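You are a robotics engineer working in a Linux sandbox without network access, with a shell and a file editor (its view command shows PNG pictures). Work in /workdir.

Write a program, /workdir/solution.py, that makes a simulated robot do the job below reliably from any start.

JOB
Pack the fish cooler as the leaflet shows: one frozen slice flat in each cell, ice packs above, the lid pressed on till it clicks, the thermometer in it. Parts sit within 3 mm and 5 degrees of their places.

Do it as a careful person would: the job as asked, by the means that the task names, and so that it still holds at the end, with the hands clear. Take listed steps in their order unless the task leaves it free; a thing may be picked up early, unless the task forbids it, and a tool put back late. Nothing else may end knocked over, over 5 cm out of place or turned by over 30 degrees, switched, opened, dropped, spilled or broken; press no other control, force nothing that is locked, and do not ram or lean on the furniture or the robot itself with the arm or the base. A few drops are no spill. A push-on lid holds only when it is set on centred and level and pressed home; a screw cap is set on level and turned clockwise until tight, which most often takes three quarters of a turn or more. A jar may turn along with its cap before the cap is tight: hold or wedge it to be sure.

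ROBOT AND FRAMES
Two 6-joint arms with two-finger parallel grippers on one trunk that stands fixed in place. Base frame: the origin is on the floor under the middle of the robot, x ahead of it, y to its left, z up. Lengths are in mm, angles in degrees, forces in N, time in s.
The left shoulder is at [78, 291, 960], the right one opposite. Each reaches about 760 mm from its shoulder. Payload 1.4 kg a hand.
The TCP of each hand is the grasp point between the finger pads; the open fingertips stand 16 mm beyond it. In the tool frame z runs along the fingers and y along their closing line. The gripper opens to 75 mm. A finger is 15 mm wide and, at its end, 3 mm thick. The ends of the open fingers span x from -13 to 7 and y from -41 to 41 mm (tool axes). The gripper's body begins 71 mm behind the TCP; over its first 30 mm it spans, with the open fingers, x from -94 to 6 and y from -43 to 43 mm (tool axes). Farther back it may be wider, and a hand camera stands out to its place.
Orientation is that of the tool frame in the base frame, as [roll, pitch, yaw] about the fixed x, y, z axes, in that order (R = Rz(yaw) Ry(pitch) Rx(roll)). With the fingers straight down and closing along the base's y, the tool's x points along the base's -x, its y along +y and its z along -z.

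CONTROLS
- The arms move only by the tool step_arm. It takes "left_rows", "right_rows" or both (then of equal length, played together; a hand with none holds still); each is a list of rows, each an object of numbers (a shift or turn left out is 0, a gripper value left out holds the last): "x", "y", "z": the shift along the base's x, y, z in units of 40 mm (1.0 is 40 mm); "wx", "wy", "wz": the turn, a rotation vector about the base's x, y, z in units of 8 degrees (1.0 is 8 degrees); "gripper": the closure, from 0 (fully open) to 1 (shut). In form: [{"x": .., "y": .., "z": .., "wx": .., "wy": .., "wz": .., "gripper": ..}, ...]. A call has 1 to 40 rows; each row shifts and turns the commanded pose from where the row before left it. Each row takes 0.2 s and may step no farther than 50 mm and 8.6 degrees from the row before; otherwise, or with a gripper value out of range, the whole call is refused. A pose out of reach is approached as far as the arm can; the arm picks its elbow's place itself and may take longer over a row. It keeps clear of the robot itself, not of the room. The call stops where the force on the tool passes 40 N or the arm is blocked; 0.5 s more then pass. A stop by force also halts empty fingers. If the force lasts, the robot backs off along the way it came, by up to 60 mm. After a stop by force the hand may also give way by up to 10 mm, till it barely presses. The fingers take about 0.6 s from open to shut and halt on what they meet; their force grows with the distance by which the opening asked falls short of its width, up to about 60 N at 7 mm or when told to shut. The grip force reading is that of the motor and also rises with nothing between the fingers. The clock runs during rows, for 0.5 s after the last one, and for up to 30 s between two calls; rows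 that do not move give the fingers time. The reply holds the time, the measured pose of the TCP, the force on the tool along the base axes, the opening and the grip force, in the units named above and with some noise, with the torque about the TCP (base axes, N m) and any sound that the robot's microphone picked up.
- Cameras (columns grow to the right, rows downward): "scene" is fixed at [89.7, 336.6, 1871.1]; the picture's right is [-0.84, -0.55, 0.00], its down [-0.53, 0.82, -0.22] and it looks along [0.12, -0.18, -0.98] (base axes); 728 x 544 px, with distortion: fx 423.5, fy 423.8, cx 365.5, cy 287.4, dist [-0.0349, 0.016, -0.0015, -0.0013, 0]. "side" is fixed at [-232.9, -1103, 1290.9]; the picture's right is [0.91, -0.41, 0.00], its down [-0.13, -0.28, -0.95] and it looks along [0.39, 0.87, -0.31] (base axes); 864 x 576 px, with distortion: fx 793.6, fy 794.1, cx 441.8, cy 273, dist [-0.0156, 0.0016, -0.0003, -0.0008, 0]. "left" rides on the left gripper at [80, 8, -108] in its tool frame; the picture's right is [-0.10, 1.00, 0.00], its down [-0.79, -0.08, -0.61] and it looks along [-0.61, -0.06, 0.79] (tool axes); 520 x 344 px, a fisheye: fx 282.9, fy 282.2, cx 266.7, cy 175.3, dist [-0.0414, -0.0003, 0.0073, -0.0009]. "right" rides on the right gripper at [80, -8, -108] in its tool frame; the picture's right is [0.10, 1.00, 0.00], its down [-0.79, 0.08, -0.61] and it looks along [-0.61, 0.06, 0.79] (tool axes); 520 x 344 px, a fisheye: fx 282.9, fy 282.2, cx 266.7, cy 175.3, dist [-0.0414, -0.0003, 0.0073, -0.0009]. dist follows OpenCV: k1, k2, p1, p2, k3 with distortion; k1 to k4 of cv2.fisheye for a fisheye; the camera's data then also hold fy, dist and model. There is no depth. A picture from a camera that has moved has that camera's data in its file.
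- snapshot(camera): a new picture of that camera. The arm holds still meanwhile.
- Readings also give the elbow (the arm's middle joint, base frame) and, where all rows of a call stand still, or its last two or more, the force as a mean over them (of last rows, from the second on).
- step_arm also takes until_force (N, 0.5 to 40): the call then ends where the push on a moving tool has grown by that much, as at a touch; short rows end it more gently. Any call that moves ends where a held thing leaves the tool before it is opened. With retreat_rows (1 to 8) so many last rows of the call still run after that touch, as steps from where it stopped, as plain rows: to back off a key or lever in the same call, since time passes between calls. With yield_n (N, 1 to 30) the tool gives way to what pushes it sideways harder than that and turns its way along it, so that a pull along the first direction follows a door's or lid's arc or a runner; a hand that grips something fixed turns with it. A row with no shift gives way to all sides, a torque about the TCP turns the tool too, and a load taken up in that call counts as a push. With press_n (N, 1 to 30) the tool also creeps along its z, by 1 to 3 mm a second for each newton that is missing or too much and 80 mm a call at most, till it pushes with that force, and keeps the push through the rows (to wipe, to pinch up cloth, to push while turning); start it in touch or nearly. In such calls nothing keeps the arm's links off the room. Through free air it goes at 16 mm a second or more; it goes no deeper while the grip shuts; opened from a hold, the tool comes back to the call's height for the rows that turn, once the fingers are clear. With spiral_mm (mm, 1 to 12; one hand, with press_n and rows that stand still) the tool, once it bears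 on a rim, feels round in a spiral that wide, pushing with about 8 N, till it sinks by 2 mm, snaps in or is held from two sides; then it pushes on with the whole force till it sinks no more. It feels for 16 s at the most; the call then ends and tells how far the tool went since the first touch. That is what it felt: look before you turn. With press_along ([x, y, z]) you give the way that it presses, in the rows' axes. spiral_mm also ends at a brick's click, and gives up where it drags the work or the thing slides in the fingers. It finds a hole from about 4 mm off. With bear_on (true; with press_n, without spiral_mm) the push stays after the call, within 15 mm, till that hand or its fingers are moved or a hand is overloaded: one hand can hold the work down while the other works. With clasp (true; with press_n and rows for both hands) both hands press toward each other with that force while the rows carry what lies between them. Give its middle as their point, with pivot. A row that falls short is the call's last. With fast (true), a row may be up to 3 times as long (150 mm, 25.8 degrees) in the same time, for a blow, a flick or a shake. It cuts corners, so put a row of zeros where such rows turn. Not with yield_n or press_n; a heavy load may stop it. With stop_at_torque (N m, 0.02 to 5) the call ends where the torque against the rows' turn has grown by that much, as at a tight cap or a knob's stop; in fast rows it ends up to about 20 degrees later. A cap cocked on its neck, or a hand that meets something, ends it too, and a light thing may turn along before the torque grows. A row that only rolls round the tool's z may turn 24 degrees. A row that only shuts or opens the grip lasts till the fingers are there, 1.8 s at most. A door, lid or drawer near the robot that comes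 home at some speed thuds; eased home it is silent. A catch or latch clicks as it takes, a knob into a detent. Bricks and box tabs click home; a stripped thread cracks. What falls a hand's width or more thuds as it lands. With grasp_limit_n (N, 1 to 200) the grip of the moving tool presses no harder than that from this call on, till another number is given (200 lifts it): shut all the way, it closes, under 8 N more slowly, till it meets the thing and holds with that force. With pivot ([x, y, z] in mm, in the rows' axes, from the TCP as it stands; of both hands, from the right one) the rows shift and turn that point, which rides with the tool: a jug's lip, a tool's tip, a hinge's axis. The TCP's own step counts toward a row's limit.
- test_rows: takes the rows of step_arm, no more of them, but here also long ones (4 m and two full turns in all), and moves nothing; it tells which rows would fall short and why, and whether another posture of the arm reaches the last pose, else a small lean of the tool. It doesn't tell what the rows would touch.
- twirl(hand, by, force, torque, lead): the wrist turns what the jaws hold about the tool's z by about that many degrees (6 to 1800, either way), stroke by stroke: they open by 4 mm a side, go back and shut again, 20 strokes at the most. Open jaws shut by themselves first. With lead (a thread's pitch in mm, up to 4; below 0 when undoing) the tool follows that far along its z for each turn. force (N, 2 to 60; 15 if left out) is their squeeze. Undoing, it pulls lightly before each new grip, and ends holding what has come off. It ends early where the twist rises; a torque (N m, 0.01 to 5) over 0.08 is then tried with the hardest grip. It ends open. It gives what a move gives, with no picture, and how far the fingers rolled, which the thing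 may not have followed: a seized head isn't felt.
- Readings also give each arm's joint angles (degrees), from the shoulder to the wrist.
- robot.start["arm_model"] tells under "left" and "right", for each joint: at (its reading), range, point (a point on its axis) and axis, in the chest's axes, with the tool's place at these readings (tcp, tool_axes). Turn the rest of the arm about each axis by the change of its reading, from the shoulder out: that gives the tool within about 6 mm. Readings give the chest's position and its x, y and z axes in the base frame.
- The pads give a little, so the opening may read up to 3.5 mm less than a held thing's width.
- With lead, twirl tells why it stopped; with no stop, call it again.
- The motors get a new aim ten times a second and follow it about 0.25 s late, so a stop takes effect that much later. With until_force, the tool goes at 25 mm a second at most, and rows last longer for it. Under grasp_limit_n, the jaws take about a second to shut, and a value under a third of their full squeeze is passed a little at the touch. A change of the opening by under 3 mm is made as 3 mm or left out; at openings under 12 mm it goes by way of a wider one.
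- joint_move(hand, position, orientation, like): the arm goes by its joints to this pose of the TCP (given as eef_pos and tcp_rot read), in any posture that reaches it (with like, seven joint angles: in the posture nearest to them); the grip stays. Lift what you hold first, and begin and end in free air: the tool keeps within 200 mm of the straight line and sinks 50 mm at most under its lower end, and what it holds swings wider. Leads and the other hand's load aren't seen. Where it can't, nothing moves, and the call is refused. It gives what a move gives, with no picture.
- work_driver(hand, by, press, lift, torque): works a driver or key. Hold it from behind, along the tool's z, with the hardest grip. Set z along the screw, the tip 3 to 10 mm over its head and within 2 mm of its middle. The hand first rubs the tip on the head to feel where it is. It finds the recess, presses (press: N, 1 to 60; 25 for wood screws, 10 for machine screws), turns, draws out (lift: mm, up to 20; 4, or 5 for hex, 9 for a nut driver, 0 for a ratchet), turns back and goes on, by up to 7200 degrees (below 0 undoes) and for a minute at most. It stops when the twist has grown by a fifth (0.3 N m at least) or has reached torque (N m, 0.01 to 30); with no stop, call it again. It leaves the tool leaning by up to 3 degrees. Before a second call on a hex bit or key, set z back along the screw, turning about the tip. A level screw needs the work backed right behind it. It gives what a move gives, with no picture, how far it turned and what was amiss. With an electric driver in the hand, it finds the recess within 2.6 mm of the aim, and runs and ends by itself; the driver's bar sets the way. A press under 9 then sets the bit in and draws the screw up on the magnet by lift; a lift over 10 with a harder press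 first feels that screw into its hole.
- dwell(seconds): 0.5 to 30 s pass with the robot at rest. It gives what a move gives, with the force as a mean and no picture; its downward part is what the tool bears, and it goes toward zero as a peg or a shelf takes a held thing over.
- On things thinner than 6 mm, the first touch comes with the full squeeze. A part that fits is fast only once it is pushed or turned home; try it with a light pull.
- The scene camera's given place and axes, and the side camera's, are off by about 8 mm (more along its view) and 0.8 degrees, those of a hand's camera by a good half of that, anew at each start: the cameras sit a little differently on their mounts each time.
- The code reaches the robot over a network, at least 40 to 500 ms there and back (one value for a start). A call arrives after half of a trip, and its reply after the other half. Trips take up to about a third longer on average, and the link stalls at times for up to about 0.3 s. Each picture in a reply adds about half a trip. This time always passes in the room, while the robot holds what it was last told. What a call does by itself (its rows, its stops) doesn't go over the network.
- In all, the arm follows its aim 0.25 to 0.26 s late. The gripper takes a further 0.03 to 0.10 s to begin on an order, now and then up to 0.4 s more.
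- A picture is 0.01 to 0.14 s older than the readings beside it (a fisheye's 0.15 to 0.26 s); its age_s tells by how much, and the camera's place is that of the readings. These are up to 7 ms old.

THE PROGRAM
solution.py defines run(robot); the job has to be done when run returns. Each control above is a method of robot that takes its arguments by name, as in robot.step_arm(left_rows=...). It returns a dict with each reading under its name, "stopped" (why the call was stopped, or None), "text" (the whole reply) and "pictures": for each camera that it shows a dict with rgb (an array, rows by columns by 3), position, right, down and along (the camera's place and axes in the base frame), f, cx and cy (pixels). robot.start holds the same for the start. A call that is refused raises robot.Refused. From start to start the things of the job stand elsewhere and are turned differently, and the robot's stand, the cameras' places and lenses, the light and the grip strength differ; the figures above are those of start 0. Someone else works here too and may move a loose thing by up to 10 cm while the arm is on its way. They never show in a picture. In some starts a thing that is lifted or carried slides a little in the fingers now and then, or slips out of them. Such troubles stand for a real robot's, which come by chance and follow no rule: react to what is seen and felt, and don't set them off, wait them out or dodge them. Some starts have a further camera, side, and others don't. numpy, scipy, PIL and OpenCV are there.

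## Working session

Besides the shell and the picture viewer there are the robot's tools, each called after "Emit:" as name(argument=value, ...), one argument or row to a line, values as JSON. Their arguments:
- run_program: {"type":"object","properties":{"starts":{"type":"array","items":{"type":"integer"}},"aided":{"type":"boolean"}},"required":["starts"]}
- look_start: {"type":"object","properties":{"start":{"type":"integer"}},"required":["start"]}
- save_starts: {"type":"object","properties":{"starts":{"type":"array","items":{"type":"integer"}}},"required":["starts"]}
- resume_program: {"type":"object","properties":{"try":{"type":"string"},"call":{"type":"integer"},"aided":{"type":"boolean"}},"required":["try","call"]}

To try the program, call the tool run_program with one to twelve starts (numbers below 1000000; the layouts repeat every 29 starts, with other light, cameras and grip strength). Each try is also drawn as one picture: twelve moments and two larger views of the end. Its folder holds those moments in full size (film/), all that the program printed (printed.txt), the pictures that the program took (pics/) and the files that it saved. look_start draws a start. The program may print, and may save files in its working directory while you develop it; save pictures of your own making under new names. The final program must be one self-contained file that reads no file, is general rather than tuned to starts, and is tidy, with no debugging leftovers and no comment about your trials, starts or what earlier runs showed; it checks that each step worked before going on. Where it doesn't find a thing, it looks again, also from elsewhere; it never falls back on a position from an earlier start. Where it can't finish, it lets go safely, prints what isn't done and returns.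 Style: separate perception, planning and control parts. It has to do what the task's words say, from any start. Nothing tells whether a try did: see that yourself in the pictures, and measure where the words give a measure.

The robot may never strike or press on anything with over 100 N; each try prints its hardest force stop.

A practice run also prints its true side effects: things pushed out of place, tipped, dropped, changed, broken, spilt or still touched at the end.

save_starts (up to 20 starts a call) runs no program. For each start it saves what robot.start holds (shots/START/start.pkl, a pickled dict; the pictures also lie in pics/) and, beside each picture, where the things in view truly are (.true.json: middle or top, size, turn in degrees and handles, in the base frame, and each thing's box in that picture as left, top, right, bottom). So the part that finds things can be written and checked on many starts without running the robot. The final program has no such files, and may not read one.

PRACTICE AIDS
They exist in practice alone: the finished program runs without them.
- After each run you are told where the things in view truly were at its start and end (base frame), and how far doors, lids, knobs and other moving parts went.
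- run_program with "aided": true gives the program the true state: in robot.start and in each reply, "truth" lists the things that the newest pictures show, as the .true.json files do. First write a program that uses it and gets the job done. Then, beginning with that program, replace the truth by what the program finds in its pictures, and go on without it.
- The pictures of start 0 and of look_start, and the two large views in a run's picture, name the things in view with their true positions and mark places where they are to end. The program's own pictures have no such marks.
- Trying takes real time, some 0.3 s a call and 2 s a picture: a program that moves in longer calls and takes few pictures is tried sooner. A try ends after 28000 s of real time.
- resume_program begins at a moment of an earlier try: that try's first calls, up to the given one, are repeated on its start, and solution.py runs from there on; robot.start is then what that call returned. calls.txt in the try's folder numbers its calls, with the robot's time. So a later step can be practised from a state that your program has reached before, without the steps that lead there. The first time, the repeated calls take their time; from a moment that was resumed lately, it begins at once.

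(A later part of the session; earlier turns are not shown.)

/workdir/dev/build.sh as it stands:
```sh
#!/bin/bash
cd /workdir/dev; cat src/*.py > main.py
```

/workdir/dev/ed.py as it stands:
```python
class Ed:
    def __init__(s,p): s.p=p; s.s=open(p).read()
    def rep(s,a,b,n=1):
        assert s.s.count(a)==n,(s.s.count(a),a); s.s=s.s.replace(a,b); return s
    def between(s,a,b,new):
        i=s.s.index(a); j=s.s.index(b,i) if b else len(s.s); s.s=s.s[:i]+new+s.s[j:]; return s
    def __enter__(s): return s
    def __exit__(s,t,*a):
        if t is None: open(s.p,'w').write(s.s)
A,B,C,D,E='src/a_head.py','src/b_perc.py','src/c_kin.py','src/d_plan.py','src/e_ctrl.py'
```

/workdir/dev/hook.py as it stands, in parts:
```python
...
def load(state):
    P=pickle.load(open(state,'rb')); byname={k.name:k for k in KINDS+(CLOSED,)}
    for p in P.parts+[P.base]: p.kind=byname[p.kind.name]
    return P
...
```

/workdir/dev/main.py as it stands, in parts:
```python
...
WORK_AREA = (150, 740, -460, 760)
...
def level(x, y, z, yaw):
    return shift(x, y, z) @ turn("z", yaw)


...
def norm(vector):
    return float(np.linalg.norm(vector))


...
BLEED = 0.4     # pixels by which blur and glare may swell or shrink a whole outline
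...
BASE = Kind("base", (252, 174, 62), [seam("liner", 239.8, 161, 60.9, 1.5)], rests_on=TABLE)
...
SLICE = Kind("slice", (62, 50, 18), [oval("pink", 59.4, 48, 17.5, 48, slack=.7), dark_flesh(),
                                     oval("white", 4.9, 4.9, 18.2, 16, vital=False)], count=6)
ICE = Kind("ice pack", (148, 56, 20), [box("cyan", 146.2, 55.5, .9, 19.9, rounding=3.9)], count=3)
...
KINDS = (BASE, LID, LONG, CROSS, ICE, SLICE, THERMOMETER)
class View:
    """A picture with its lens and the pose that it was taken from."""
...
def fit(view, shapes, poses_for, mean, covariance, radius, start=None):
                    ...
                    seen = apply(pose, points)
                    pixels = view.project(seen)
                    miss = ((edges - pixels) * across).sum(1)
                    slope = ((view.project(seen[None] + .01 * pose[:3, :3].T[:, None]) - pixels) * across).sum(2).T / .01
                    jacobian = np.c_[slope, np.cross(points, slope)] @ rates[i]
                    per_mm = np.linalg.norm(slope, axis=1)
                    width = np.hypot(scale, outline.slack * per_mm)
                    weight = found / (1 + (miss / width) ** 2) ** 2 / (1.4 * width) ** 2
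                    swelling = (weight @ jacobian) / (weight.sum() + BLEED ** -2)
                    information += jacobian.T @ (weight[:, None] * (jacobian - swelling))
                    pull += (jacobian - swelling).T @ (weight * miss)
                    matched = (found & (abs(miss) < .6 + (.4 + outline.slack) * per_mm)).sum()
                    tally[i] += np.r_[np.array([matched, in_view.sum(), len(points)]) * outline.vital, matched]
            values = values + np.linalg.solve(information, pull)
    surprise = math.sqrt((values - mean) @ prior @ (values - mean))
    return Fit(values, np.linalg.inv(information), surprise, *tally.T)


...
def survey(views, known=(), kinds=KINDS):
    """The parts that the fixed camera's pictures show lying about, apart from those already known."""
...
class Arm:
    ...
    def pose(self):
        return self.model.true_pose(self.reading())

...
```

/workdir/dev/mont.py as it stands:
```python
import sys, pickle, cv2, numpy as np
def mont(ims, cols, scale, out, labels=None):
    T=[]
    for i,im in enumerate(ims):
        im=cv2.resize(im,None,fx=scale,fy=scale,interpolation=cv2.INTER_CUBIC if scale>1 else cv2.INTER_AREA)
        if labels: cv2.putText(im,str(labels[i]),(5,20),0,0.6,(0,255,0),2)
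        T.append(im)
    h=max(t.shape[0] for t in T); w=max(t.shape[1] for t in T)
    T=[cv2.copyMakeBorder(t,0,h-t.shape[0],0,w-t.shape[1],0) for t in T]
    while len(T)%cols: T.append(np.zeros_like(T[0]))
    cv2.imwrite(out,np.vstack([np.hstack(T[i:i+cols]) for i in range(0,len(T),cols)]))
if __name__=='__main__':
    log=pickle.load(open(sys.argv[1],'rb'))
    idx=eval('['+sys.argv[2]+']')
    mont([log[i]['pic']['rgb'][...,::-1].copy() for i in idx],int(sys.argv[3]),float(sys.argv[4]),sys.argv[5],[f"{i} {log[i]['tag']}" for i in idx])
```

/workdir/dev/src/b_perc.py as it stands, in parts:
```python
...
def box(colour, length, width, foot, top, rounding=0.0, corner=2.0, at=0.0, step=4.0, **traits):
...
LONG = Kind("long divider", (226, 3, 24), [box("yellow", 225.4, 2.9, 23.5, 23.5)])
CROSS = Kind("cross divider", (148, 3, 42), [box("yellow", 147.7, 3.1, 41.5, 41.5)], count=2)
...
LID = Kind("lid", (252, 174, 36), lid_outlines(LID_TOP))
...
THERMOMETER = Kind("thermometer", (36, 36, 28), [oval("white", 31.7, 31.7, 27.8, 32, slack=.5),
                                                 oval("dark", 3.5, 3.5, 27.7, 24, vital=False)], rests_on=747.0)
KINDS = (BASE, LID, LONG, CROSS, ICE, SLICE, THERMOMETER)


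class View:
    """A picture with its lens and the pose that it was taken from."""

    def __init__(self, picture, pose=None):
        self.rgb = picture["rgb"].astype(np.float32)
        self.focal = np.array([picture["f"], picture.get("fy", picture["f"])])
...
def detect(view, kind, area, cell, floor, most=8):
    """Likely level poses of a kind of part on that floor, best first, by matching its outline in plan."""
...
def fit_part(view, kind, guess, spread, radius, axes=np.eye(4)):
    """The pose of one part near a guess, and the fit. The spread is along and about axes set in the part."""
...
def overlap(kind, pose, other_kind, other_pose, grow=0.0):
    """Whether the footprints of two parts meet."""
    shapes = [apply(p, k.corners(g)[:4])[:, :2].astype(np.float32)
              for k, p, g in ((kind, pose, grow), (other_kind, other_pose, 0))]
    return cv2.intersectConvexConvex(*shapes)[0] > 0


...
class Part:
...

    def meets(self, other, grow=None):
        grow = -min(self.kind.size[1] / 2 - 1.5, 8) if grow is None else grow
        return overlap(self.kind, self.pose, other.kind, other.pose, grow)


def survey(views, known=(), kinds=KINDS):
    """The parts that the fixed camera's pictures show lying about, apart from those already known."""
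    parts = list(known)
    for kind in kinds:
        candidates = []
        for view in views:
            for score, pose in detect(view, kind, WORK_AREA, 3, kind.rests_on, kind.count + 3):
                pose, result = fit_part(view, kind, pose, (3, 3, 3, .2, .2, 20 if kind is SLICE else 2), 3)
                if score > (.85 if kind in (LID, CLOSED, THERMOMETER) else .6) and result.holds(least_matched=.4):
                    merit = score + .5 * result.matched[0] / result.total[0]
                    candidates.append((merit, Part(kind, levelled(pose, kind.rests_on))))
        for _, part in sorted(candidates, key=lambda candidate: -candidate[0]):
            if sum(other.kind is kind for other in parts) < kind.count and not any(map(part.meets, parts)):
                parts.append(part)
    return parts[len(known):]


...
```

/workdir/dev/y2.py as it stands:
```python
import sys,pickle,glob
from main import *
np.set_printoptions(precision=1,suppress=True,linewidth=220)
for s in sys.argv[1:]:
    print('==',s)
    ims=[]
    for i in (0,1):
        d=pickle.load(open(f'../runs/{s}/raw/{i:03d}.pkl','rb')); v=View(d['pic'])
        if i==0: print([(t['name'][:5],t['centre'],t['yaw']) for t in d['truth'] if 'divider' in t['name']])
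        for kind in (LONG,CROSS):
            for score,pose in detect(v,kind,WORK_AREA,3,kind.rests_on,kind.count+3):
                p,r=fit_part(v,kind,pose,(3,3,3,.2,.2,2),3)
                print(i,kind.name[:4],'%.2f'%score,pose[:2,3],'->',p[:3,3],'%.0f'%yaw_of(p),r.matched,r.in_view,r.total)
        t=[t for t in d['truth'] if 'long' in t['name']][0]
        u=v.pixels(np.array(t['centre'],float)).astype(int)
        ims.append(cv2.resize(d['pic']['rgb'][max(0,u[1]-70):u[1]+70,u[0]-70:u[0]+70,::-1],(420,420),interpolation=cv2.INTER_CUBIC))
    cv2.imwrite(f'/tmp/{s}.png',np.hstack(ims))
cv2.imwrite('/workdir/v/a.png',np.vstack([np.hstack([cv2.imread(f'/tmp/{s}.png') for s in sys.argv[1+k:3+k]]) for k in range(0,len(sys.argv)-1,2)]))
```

```bash
cd /workdir/dev && grep -n "PIC" ../runs/019_start26/log.txt | sed -n 1,40p | tr '\n' ';'; echo; grep -n "PIC" ../runs/019_start2/log.txt | sed -n 18,60p | tr '\n' ';'; cat ov2.py
```

```text
1:[3/7s] PIC 0 scene overhead_views;2:[6/17s] PIC 1 scene overhead_views;4:[8/29s] PIC 2 right calibrate;6:[10/34s] PIC 3 right calibrate;8:[12/40s] PIC 4 right calibrate;10:[14/47s] PIC 5 right calibrate;12:[16/53s] PIC 6 right calibrate;14:[18/58s] PIC 7 right calibrate;16:[20/61s] PIC 8 right calibrate;18:[22/65s] PIC 9 right calibrate;21:[25/76s] PIC 10 left calibrate;23:[27/84s] PIC 11 left calibrate;25:[29/90s] PIC 12 left calibrate;27:[31/97s] PIC 13 left calibrate;29:[33/102s] PIC 14 left calibrate;31:[35/106s] PIC 15 left calibrate;33:[37/113s] PIC 16 left calibrate;35:[39/119s] PIC 17 left calibrate;37:[41/124s] PIC 18 left calibrate;40:[43/130s] PIC 19 left prepare;45:[46/138s] PIC 20 left take_hold;48:[48/140s] PIC 21 left take_hold;55:[62/165s] PIC 22 left slide_cooler;60:[65/171s] PIC 23 left take_hold;63:[68/174s] PIC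 24 left take_hold;69:[82/197s] PIC 25 left place;74:[85/202s] PIC 26 left place;80:[95/214s] PIC 27 left place;91:[119/247s] PIC 28 left examine;96:[122/257s] PIC 29 scene overhead_views;97:[125/266s] PIC 30 scene overhead_views;99:[127/271s] PIC 31 left look_round;101:[129/274s] PIC 32 left look_round;103:[131/279s] PIC 33 left look_round;114:[134/288s] PIC 34 left take_hold;121:[136/295s] PIC 35 left take_hold;124:[138/297s] PIC 36 left take_hold;130:[150/319s] PIC 37 left place;135:[155/326s] PIC 38 left place;157:[181/362s] PIC 39 left examine;
35:[39/101s] PIC 17 left calibrate;37:[41/105s] PIC 18 left calibrate;39:[43/109s] PIC 19 left calibrate;42:[45/113s] PIC 20 left prepare;47:[48/119s] PIC 21 scene overhead_views;48:[51/127s] PIC 22 scene overhead_views;50:[53/131s] PIC 23 left look_round;52:[55/134s] PIC 24 left look_round;54:[57/138s] PIC 25 left look_round;56:[59/141s] PIC 26 left look_round;58:[61/144s] PIC 27 left look_round;60:[63/148s] PIC 28 left look_round;62:[66/156s] PIC 29 right look_round;64:[68/159s] PIC 30 right look_round;66:[70/163s] PIC 31 right look_round;68:[72/166s] PIC 32 right look_round;70:[74/170s] PIC 33 right look_round;72:[76/173s] PIC 34 right look_round;78:[79/180s] PIC 35 scene overhead_views;79:[82/188s] PIC 36 scene overhead_views;81:[84/192s] PIC 37 left look_round;83:[86/195s] PIC 38 left look_round;85:[88/199s] PIC 39 left look_round;87:[90/202s] PIC 40 left look_round;89:[92/206s] PIC 41 left look_round;91:[94/209s] PIC 42 left look_round;93:[97/218s] PIC 43 right look_round;95:[99/221s] PIC 44 right look_round;97:[101/225s] PIC 45 right look_round;99:[103/228s] PIC 46 right look_round;101:[105/232s] PIC 47 right look_round;103:[107/235s] PIC 48 right look_round;109:[110/242s] PIC 49 scene overhead_views;110:[113/250s] PIC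 50 scene overhead_views;112:[115/254s] PIC 51 left look_round;114:[117/258s] PIC 52 left look_round;116:[119/262s] PIC 53 left look_round;118:[121/265s] PIC 54 left look_round;120:[123/269s] PIC 55 left look_round;122:[125/272s] PIC 56 left look_round;124:[128/280s] PIC 57 right look_round;126:[130/284s] PIC 58 right look_round;128:[132/288s] PIC 59 right look_round;import sys,cv2,glob
from mont import mont
ims=[]
for a in sys.argv[3:]:
    r,idx=a.split(':'); run=sorted(glob.glob('/workdir/runs/'+r))[-1]
    ims+=[cv2.imread(f'{run}/o/{i:03d}.jpg') for i in eval('['+idx+']')]
mont(ims,int(sys.argv[1]),float(sys.argv[2]),'/workdir/v/a.png')
```

```bash
cd /workdir/dev && python3 ov2.py 3 0.7 019_start2:23,24,25,26 019_start26:31,32,33,34,35
```

```text
(no output)
```

View /workdir/v/a.png

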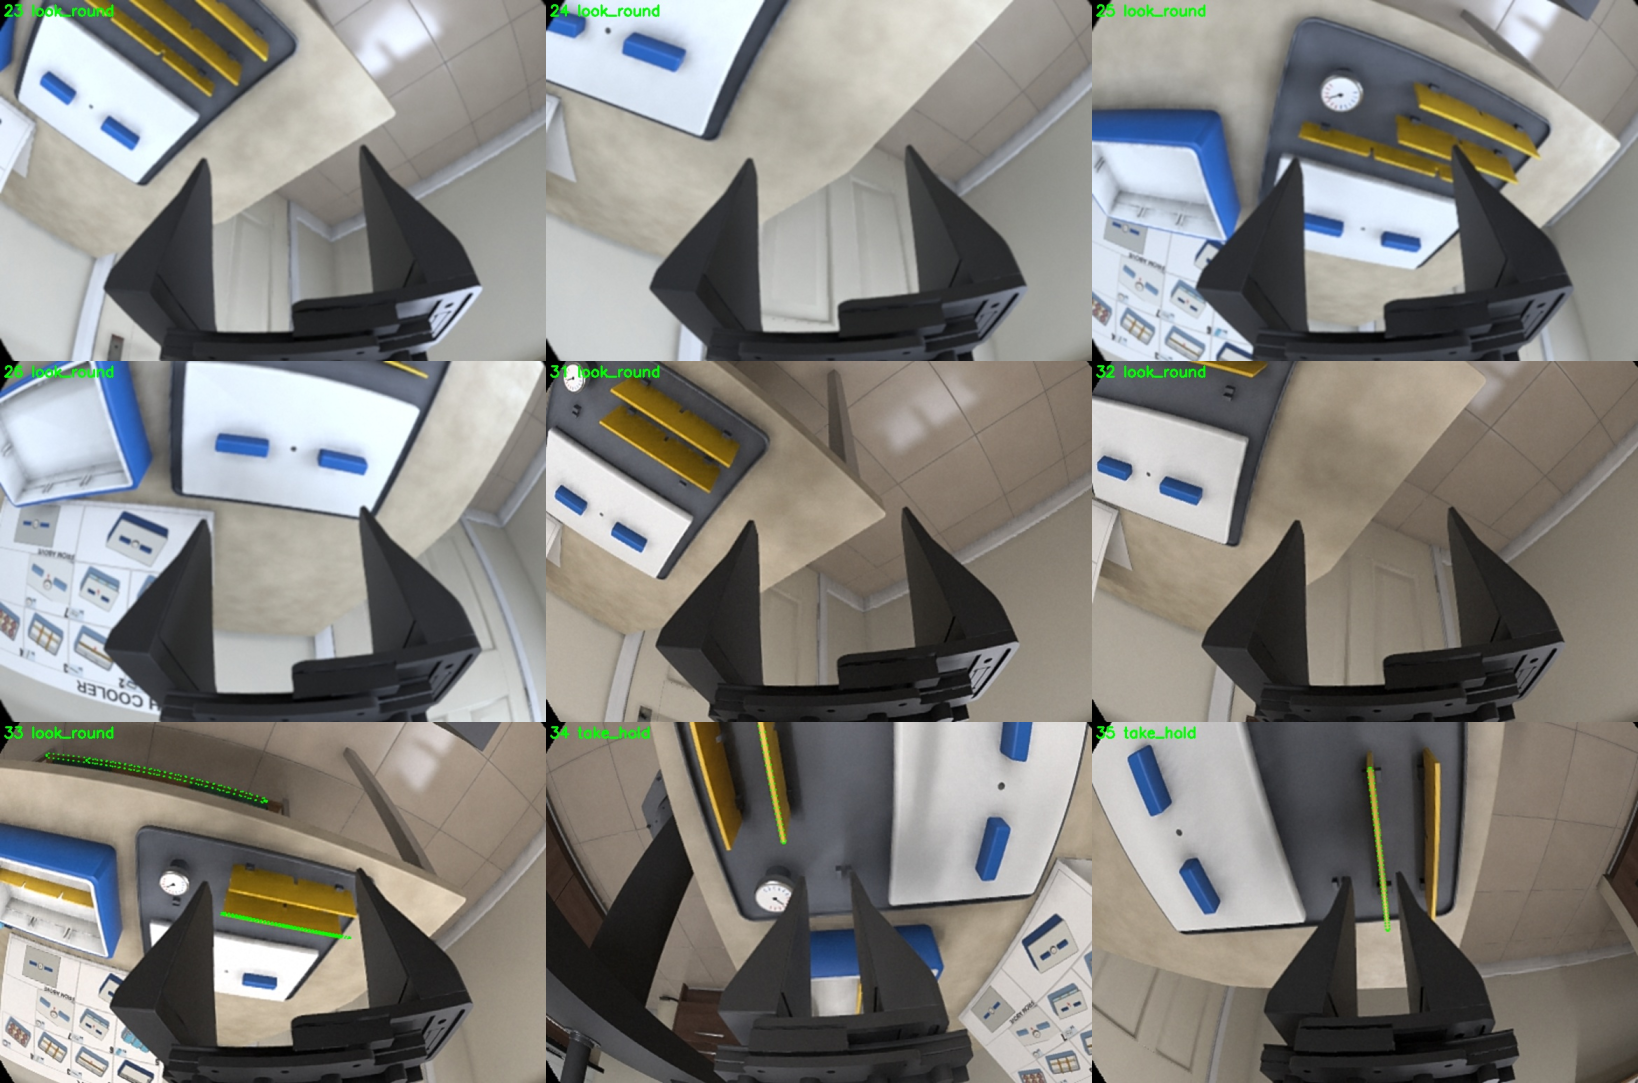

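```bash
cd /workdir/dev && cat > reg_survey.py <<'EOF'
"""survey regression: python3 reg_survey.py [runs|starts]"""
import sys,pickle,glob,json,os
from multiprocessing import Pool
from main import *
def truths(tr,kind):
    return [level(t['centre'][0],t['centre'][1],t['centre'][2]-kind.size[2]/2,t['yaw']+(90 if kind in(SLICE,ICE) else 0)) for t in tr if kind.name in t['name']]
def job(a):
    s,run=a
    st=pickle.load(open(f'../shots/{s}/start.pkl','rb')); tr=json.load(open(f'../shots/{s}/pics/000_scene.true.json'))['things']
    views=[View(st['pictures']['scene'])]
    if run:
        for i in (0,1): views.append(View(pickle.load(open(f'{run}/raw/{i:03d}.pkl','rb'))['pic']))
    parts=survey(views); out=[]
    b=[p for p in parts if p.kind is BASE]; off=b[0].pose[:2,3]-truths(tr,BASE)[0][:2,3] if b else np.zeros(2)
    for kind in KINDS:
        T=truths(tr,kind); P=[p for p in parts if p.kind is kind]
        for p in P:
            d=[norm(p.pose[:2,3]-off-t[:2,3]) for t in T]
            if not d or min(d)>14: out.append('FALSE %s %s d%.0f'%(kind.name[:4],p.pose[:2,3].round(),min(d,default=-1)))
        for t in T:
            if not any(norm(p.pose[:2,3]-off-t[:2,3])<=14 for p in P): out.append('miss '+kind.name[:4])
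    return f"{s} {run and run[8:]} {out}"
if __name__=='__main__':
    if sys.argv[1]=='runs':
        seen={}
        for r in sorted(glob.glob('../runs/0*_start*')):
            if os.path.exists(r+'/raw/001.pkl') and 'overhead' in ''.join(open(r+'/log.txt').readlines()[:2]) and os.path.exists('../shots/'+r.split('start')[1]): seen[int(r.split('start')[1])]=r
        jobs=sorted(seen.items())
    else: jobs=[(s,None) for s in range(40)]
    with Pool(2) as p:
        for o in p.imap(job,jobs): print(o,flush=True)
EOF
python3 - <<'EOF'
from ed import *
with Ed(B) as e:
    e.rep("""                    swelling = (weight @ jacobian) / (weight.sum() + BLEED ** -2)
                    information += jacobian.T @ (weight[:, None] * (jacobian - swelling))
                    pull += (jacobian - swelling).T @ (weight * miss)
                    matched = (found & (abs(miss) < .6 + (.4 + outline.slack) * per_mm)).sum()
""","""                    share = weight / (weight.sum() + BLEED ** -2)
                    information += jacobian.T @ (weight[:, None] * (jacobian - share @ jacobian))
                    pull += (jacobian - share @ jacobian).T @ (weight * miss)
                    matched = (found & (abs(miss - share @ miss) < .6 + (.4 + outline.slack) * per_mm)).sum()
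""")
EOF
./build.sh; export OMP_NUM_THREADS=1 OPENBLAS_NUM_THREADS=1; time python3 reg_survey.py runs
```

```text
0 018_start0 []
1 018_start1 []
2 019_start2 []
3 019_start3 ['miss cros']
5 017_start5 []
6 019_start6 []
9 019_start9 []
13 019_start13 []
16 018_start16 []
18 019_start18 ['miss cros']
19 010_start19 ['FALSE cros [350. 532.] d96', 'miss cros']
21 019_start21 []
24 018_start24 []
26 019_start26 ['FALSE cros [453. 332.] d98', 'miss cros', 'miss cros']
28 017_start28 []
real	0m58.018s
user	1m48.227s
sys	0m3.594s
```

```bash
cd /workdir/dev && export OMP_NUM_THREADS=1 OPENBLAS_NUM_THREADS=1; python3 y2.py 019_start3 019_start18 010_start19 019_start26
```

```text
== 019_start3
[('long ', [413.0, 478.0, 756.0], -91.0), ('cross', [374.0, 524.0, 765.0], -91.0), ('cross', [334.0, 525.0, 765.0], -91.0)]
0 long 0.85 [423. 491.] -> [421.4 491.  742.9] 88 [59.] [118.] [118.]
0 long 0.53 [348. 581.] -> [351.1 580.7 744.6] 88 [37.] [118.] [118.]
0 long 0.53 [387. 578.] -> [383.5 576.4 743.2] 88 [39.] [118.] [118.]
0 cros 0.90 [342. 536.] -> [342.3 536.4 743.6] 92 [21.] [78.] [78.]
0 cros 0.88 [417. 455.] -> [417.5 454.  744.2] 90 [38.] [78.] [78.]
0 cros 0.88 [384. 536.] -> [386.5 536.5 744.6] 89 [43.] [78.] [78.]
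0 cros 0.74 [420. 548.] -> [420.1 548.  744. ] 90 [25.] [78.] [78.]
1 long 0.86 [423. 491.] -> [422.7 491.  743.1] 87 [36.] [118.] [118.]
1 long 0.53 [387. 578.] -> [383.6 576.4 743.3] 88 [40.] [118.] [118.]
1 cros 0.89 [417. 455.] -> [417.4 454.  744.2] 90 [37.] [78.] [78.]
1 cros 0.88 [381. 536.] -> [377.5 535.9 742.9] 88 [42.] [78.] [78.]
1 cros 0.74 [420. 548.] -> [420.1 548.  744. ] 90 [25.] [78.] [78.]
1 cros 0.69 [342. 536.] -> [345.7 537.8 744.7] 89 [33.] [78.] [78.]
== 019_start18
[('long ', [471.0, 530.0, 756.0], -87.0), ('cross', [429.0, 572.0, 765.0], -87.0), ('cross', [389.0, 570.0, 765.0], -87.0)]
0 long 0.84 [471. 518.] -> [471.  518.6 744.1] 92 [87.] [118.] [118.]
0 long 0.52 [396. 527.] -> [397.  525.2 743.3] 93 [41.] [118.] [118.]
0 long 0.51 [435. 530.] -> [437.2 528.  743.4] 93 [41.] [118.] [118.]
0 cros 0.87 [429. 554.] -> [428.9 553.9 744. ] 90 [24.] [78.] [78.]
0 cros 0.85 [390. 548.] -> [390.  548.9 744. ] 90 [31.] [78.] [78.]
0 cros 0.84 [468. 482.] -> [468.7 482.  744.2] 91 [38.] [78.] [78.]
0 cros 0.66 [465. 575.] -> [465.1 575.  744. ] 91 [29.] [78.] [78.]
0 cros 0.51 [603.  -4.] -> [603.  -4. 744.] 0 [0.] [78.] [78.]
1 long 0.83 [471. 518.] -> [470.8 518.1 743.8] 92 [81.] [118.] [118.]
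1 long 0.52 [396. 527.] -> [397.3 525.5 743.5] 93 [41.] [118.] [118.]
1 long 0.52 [432. 596.] -> [433.6 596.1 744.3] 93 [39.] [118.] [118.]
1 cros 0.87 [429. 554.] -> [428.7 554.2 744.1] 90 [25.] [78.] [78.]
1 cros 0.85 [390. 554.] -> [390.  554.3 744.2] 90 [35.] [78.] [78.]
1 cros 0.84 [471. 473.] -> [469.3 473.6 743.7] 91 [39.] [78.] [78.]
1 cros 0.69 [465. 566.] -> [464.9 568.8 744.9] 91 [31.] [78.] [78.]
1 cros 0.51 [603.  -4.] -> [603.  -4. 744.] 0 [0.] [78.] [78.]
== 010_start19
[('long ', [323.0, 570.0, 756.0], -89.0), ('cross', [282.0, 614.0, 765.0], -89.0), ('cross', [242.0, 614.0, 765.0], -89.0)]
0 long 0.87 [345. 575.] -> [344.1 572.6 743.9] 92 [61.] [118.] [118.]
0 cros 0.90 [351. 533.] -> [350.2 532.4 744.3] 91 [41.] [78.] [78.]
0 cros 0.84 [267. 611.] -> [265.8 609.9 744.2] 88 [17.] [78.] [78.]
0 cros 0.84 [306. 614.] -> [304.  615.4 744.7] 91 [31.] [78.] [78.]
0 cros 0.75 [348. 626.] -> [346.  626.  744.5] 90 [30.] [78.] [78.]
0 cros 0.51 [510. -52.] -> [510.  -57.9 745.8] 1 [35.] [78.] [78.]
1 long 0.84 [345. 572.] -> [344.2 572.3 744.3] 92 [61.] [118.] [118.]
1 cros 0.91 [351. 536.] -> [350.4 534.1 743.9] 91 [35.] [78.] [78.]
1 cros 0.83 [267. 611.] -> [263.1 614.3 745.8] 91 [43.] [78.] [78.]
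1 cros 0.82 [306. 614.] -> [304.  614.6 744.4] 92 [40.] [78.] [78.]
1 cros 0.73 [348. 629.] -> [346.1 629.  744.5] 90 [30.] [78.] [78.]
1 cros 0.52 [510. -52.] -> [510.  -57.9 745.8] 1 [35.] [78.] [78.]
== 019_start26
[('long ', [471.0, 376.0, 756.0], -86.0), ('cross', [428.0, 418.0, 765.0], -86.0), ('cross', [388.0, 416.0, 765.0], -86.0)]
0 long 0.84 [456. 383.] -> [455.3 382.2 743.5] 94 [59.] [118.] [118.]
0 long 0.57 [378. 401.] -> [374.8 398.1 741.4] 93 [30.] [118.] [118.]
0 long 0.56 [417. 407.] -> [417.5 407.  744.1] 94 [19.] [118.] [118.]
0 cros 0.84 [414. 416.] -> [413.1 414.1 742.5] 89 [31.] [78.] [78.]
0 cros 0.83 [375. 416.] -> [372.9 416.7 744.1] 90 [18.] [78.] [78.]
0 cros 0.82 [453. 335.] -> [452.9 331.9 742.2] 94 [41.] [78.] [78.]
0 cros 0.67 [450. 428.] -> [448.9 430.3 745.1] 91 [23.] [78.] [78.]
0 cros 0.50 [ 600. -199.] -> [ 600.1 -195.3  744.3] 179 [35.] [78.] [78.]
1 long 0.83 [456. 380.] -> [454.8 379.8 743.8] 94 [62.] [118.] [118.]
1 long 0.57 [375. 452.] -> [373.3 452.8 744.2] 92 [26.] [118.] [118.]
1 long 0.55 [417. 401.] -> [416.5 398.5 742.1] 90 [24.] [118.] [118.]
1 cros 0.84 [414. 416.] -> [412.6 415.9 743.7] 90 [20.] [78.] [78.]
1 cros 0.83 [375. 410.] -> [373.6 407.2 741.9] 90 [22.] [78.] [78.]
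1 cros 0.83 [453. 335.] -> [452.6 332.1 742.2] 94 [40.] [78.] [78.]
1 cros 0.67 [450. 428.] -> [448.9 430.  745. ] 91 [25.] [78.] [78.]
1 cros 0.51 [ 600. -157.] -> [ 600.  -162.7  743.3] -1 [33.] [78.] [78.]
```

View /workdir/v/a.png

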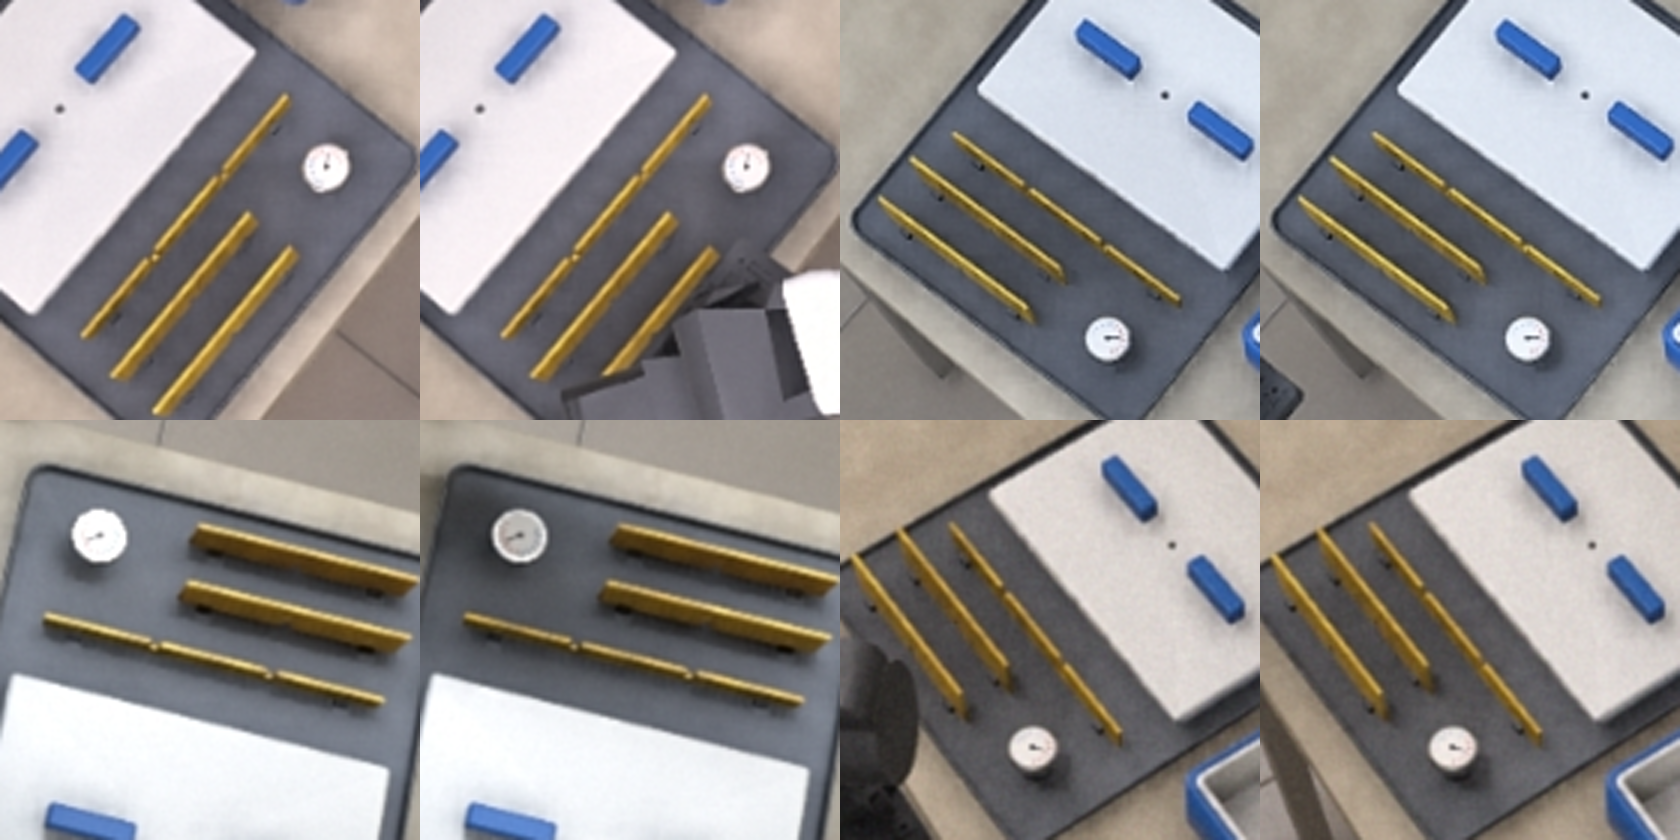

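```bash
cd /workdir/dev && python3 - <<'EOF'
from ed import *
with Ed(B) as e:
    e.rep("""KINDS = (BASE, LID, LONG, CROSS, ICE, SLICE, THERMOMETER)
""","""KINDS = (BASE, LID, LONG, CROSS, ICE, SLICE, THERMOMETER)
DIVIDERS = (LONG, CROSS)


def from_afar(kind):
    \"\"\"A kind as it shows from any side. From nearby and end on, a divider is better known by its bright top.\"\"\"
    return replace(kind, outlines=[box("yellow", *kind.size[:2], 0, kind.size[2])]) if kind in DIVIDERS else kind
""")
    e.rep("""        grow = -min(self.kind.size[1] / 2 - 1.5, 8) if grow is None else grow
        return overlap(self.kind, self.pose, other.kind, other.pose, grow)
""","""        return overlap(self.kind, self.pose, other.kind, other.pose, 8 if self.kind in DIVIDERS else -8)
""")
    e.rep("def meets(self, other, grow=None):","def meets(self, other):")
    e.rep("""        candidates = []
        for view in views:
            for score, pose in detect(view, kind, WORK_AREA, 3, kind.rests_on, kind.count + 3):
                pose, result = fit_part(view, kind, pose, (3, 3, 3, .2, .2, 20 if kind is SLICE else 2), 3)
""","""        candidates, shape = [], from_afar(kind)
        for view in views:
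            for score, pose in detect(view, shape, WORK_AREA, 3, kind.rests_on, kind.count + 3):
                pose, result = fit_part(view, shape, pose, (3, 3, 3, .2, .2, 20 if kind is SLICE else 2), 3)
""")
EOF
grep -n "meets(" src/*.py; sed -i 's/for kind in (LONG,CROSS):/for kind in map(from_afar,(LONG,CROSS)):/' y2.py
./build.sh; export OMP_NUM_THREADS=1 OPENBLAS_NUM_THREADS=1; time python3 reg_survey.py runs;  python3 y2.py 019_start3 019_start18 010_start19 019_start26
```

```text
src/b_perc.py:462:    def meets(self, other):
src/b_perc.py:485:    return abs(pose[2, 3] - other[2, 3]) < .6 * kind.size[2] and Part(kind, pose).meets(Part(kind, other))
src/e_ctrl.py:535:        choice = [part for part in choice if part.meets(self.base)] or choice
0 018_start0 []
1 018_start1 []
2 019_start2 []
3 019_start3 []
5 017_start5 []
6 019_start6 []
9 019_start9 []
13 019_start13 []
16 018_start16 []
18 019_start18 []
19 010_start19 []
21 019_start21 []
24 018_start24 []
26 019_start26 []
28 017_start28 ['FALSE cros [191. 527.] d14', 'miss cros']
== 019_start3
[('long ', [413.0, 478.0, 756.0], -91.0), ('cross', [374.0, 524.0, 765.0], -91.0), ('cross', [334.0, 525.0, 765.0], -91.0)]
0 long 0.94 [426. 494.] -> [425.8 490.8 744.2] 88 [117.] [118.] [118.]
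0 long 0.58 [390. 500.] -> [389.  498.7 743.7] 89 [60.] [118.] [118.]
0 long 0.58 [348. 503.] -> [348.1 499.8 743.7] 89 [77.] [118.] [118.]
0 cros 0.95 [384. 539.] -> [386.6 536.6 744.5] 88 [79.] [80.] [80.]
0 cros 0.95 [345. 539.] -> [346.5 537.7 744.3] 88 [80.] [80.] [80.]
0 cros 0.91 [423. 455.] -> [422.3 451.9 743.9] 88 [68.] [80.] [80.]
0 cros 0.76 [426. 548.] -> [426.1 548.  744. ] 87 [44.] [80.] [80.]
1 long 0.94 [426. 494.] -> [425.7 490.8 744.1] 88 [117.] [118.] [118.]
1 long 0.57 [387. 500.] -> [386.7 499.1 743.9] 87 [44.] [118.] [118.]
1 long 0.54 [408. 503.] -> [407.1 500.3 743.5] 100 [23.] [118.] [118.]
1 cros 0.95 [384. 539.] -> [386.6 536.6 744.4] 88 [79.] [80.] [80.]
1 cros 0.91 [420. 452.] -> [421.2 451.5 744.2] 88 [58.] [80.] [80.]
1 cros 0.79 [426. 542.] -> [425.9 542.  743.9] 87 [48.] [80.] [80.]
1 cros 0.73 [348. 536.] -> [346.7 537.6 743.7] 88 [59.] [80.] [80.]
== 019_start18
[('long ', [471.0, 530.0, 756.0], -87.0), ('cross', [429.0, 572.0, 765.0], -87.0), ('cross', [389.0, 570.0, 765.0], -87.0)]
0 long 0.89 [474. 518.] -> [473.8 515.4 742.8] 93 [113.] [118.] [118.]
0 long 0.59 [432. 605.] -> [432.7 605.  744.1] 92 [79.] [118.] [118.]
0 long 0.58 [393. 602.] -> [392.7 602.3 744.1] 92 [80.] [118.] [118.]
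0 long 0.57 [453. 527.] -> [453.6 526.6 743.9] 104 [22.] [118.] [118.]
0 cros 0.92 [474. 488.] -> [473.3 483.9 742.7] 93 [76.] [80.] [80.]
0 cros 0.89 [432. 563.] -> [432.2 563.8 744.3] 93 [76.] [80.] [80.]
0 cros 0.88 [393. 560.] -> [392.7 562.  744.6] 93 [74.] [80.] [80.]
0 cros 0.69 [468. 581.] -> [468.3 580.2 743.7] 93 [64.] [80.] [80.]
1 long 0.90 [474. 518.] -> [473.7 515.4 742.8] 93 [113.] [118.] [118.]
1 long 0.59 [432. 605.] -> [432.7 604.1 743.8] 92 [79.] [118.] [118.]
1 long 0.58 [393. 602.] -> [392.7 602.1 744. ] 92 [81.] [118.] [118.]
1 long 0.57 [453. 527.] -> [453.4 526.8 744. ] 104 [21.] [118.] [118.]
1 cros 0.93 [474. 491.] -> [472.8 490.9 743.7] 93 [72.] [80.] [80.]
1 cros 0.91 [432. 563.] -> [432.1 563.6 744.2] 92 [76.] [80.] [80.]
1 cros 0.89 [393. 560.] -> [392.6 562.2 744.7] 93 [76.] [80.] [80.]
1 cros 0.68 [468. 584.] -> [468.  584.  743.9] 93 [58.] [80.] [80.]
== 010_start19
[('long ', [323.0, 570.0, 756.0], -89.0), ('cross', [282.0, 614.0, 765.0], -89.0), ('cross', [242.0, 614.0, 765.0], -89.0)]
0 long 0.94 [342. 575.] -> [340.  572.9 744.3] 92 [118.] [118.] [118.]
0 long 0.57 [258. 581.] -> [254.4 580.1 745. ] 92 [42.] [118.] [118.]
0 long 0.56 [297. 656.] -> [298.8 657.8 743.7] 92 [38.] [118.] [118.]
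0 cros 0.92 [300. 617.] -> [299.5 617.2 743.8] 91 [74.] [80.] [80.]
0 cros 0.92 [261. 617.] -> [259.4 617.3 744.4] 91 [75.] [80.] [80.]
0 cros 0.89 [345. 536.] -> [346.  535.2 743.7] 91 [40.] [80.] [80.]
0 cros 0.78 [342. 629.] -> [343.3 629.  743.7] 92 [32.] [80.] [80.]
0 cros 0.52 [ 510. -106.] -> [ 510. -106.  744.] 178 [0.] [80.] [80.]
1 long 0.94 [342. 575.] -> [340.1 572.9 744.3] 92 [117.] [118.] [118.]
1 long 0.57 [258. 581.] -> [256.  579.8 744.4] 92 [29.] [118.] [118.]
1 long 0.56 [297. 656.] -> [298.7 657.9 743.7] 92 [38.] [118.] [118.]
1 cros 0.92 [261. 617.] -> [259.5 617.6 744.5] 91 [74.] [80.] [80.]
1 cros 0.91 [300. 617.] -> [299.5 617.  744. ] 92 [74.] [80.] [80.]
1 cros 0.89 [345. 536.] -> [345.9 534.6 743.6] 91 [37.] [80.] [80.]
1 cros 0.78 [342. 629.] -> [343.3 629.  743.7] 92 [31.] [80.] [80.]
1 cros 0.53 [ 510. -106.] -> [ 510. -106.  744.] 178 [0.] [80.] [80.]
== 019_start26
[('long ', [471.0, 376.0, 756.0], -86.0), ('cross', [428.0, 418.0, 765.0], -86.0), ('cross', [388.0, 416.0, 765.0], -86.0)]
0 long 0.92 [459. 386.] -> [460.  386.  744.2] 94 [110.] [118.] [118.]
0 long 0.63 [378. 437.] -> [377.7 437.  744. ] 92 [49.] [118.] [118.]
0 long 0.63 [417. 467.] -> [417.5 467.2 744.3] 92 [43.] [118.] [118.]
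0 long 0.53 [438. 392.] -> [439.5 389.4 742.9] 108 [22.] [118.] [118.]
0 cros 0.91 [417. 428.] -> [416.5 428.3 744.1] 94 [76.] [80.] [80.]
0 cros 0.90 [378. 428.] -> [376.3 428.7 744.1] 94 [73.] [80.] [80.]
0 cros 0.90 [459. 350.] -> [457.7 350.3 743.8] 94 [40.] [80.] [80.]
0 cros 0.72 [453. 443.] -> [453.5 440.6 742.6] 93 [27.] [80.] [80.]
1 long 0.92 [459. 383.] -> [460.4 381.9 743.5] 94 [112.] [118.] [118.]
1 long 0.63 [378. 431.] -> [377.9 431.  744. ] 92 [51.] [118.] [118.]
1 long 0.62 [414. 470.] -> [417.3 469.  744.1] 92 [41.] [118.] [118.]
1 long 0.54 [438. 389.] -> [439.  388.2 743.4] 108 [23.] [118.] [118.]
1 cros 0.91 [378. 428.] -> [376.5 427.7 743.5] 94 [75.] [80.] [80.]
1 cros 0.91 [417. 428.] -> [416.5 428.5 744.2] 94 [76.] [80.] [80.]
1 cros 0.90 [459. 350.] -> [457.4 351.  744.3] 94 [42.] [80.] [80.]
1 cros 0.71 [453. 443.] -> [454.2 443.  744.2] 93 [34.] [80.] [80.]
1 cros 0.50 [ 603. -289.] -> [ 603.3 -285.3  744. ] 179 [34.] [80.] [80.]
real	0m57.392s
user	1m45.427s
sys	0m3.239s
```

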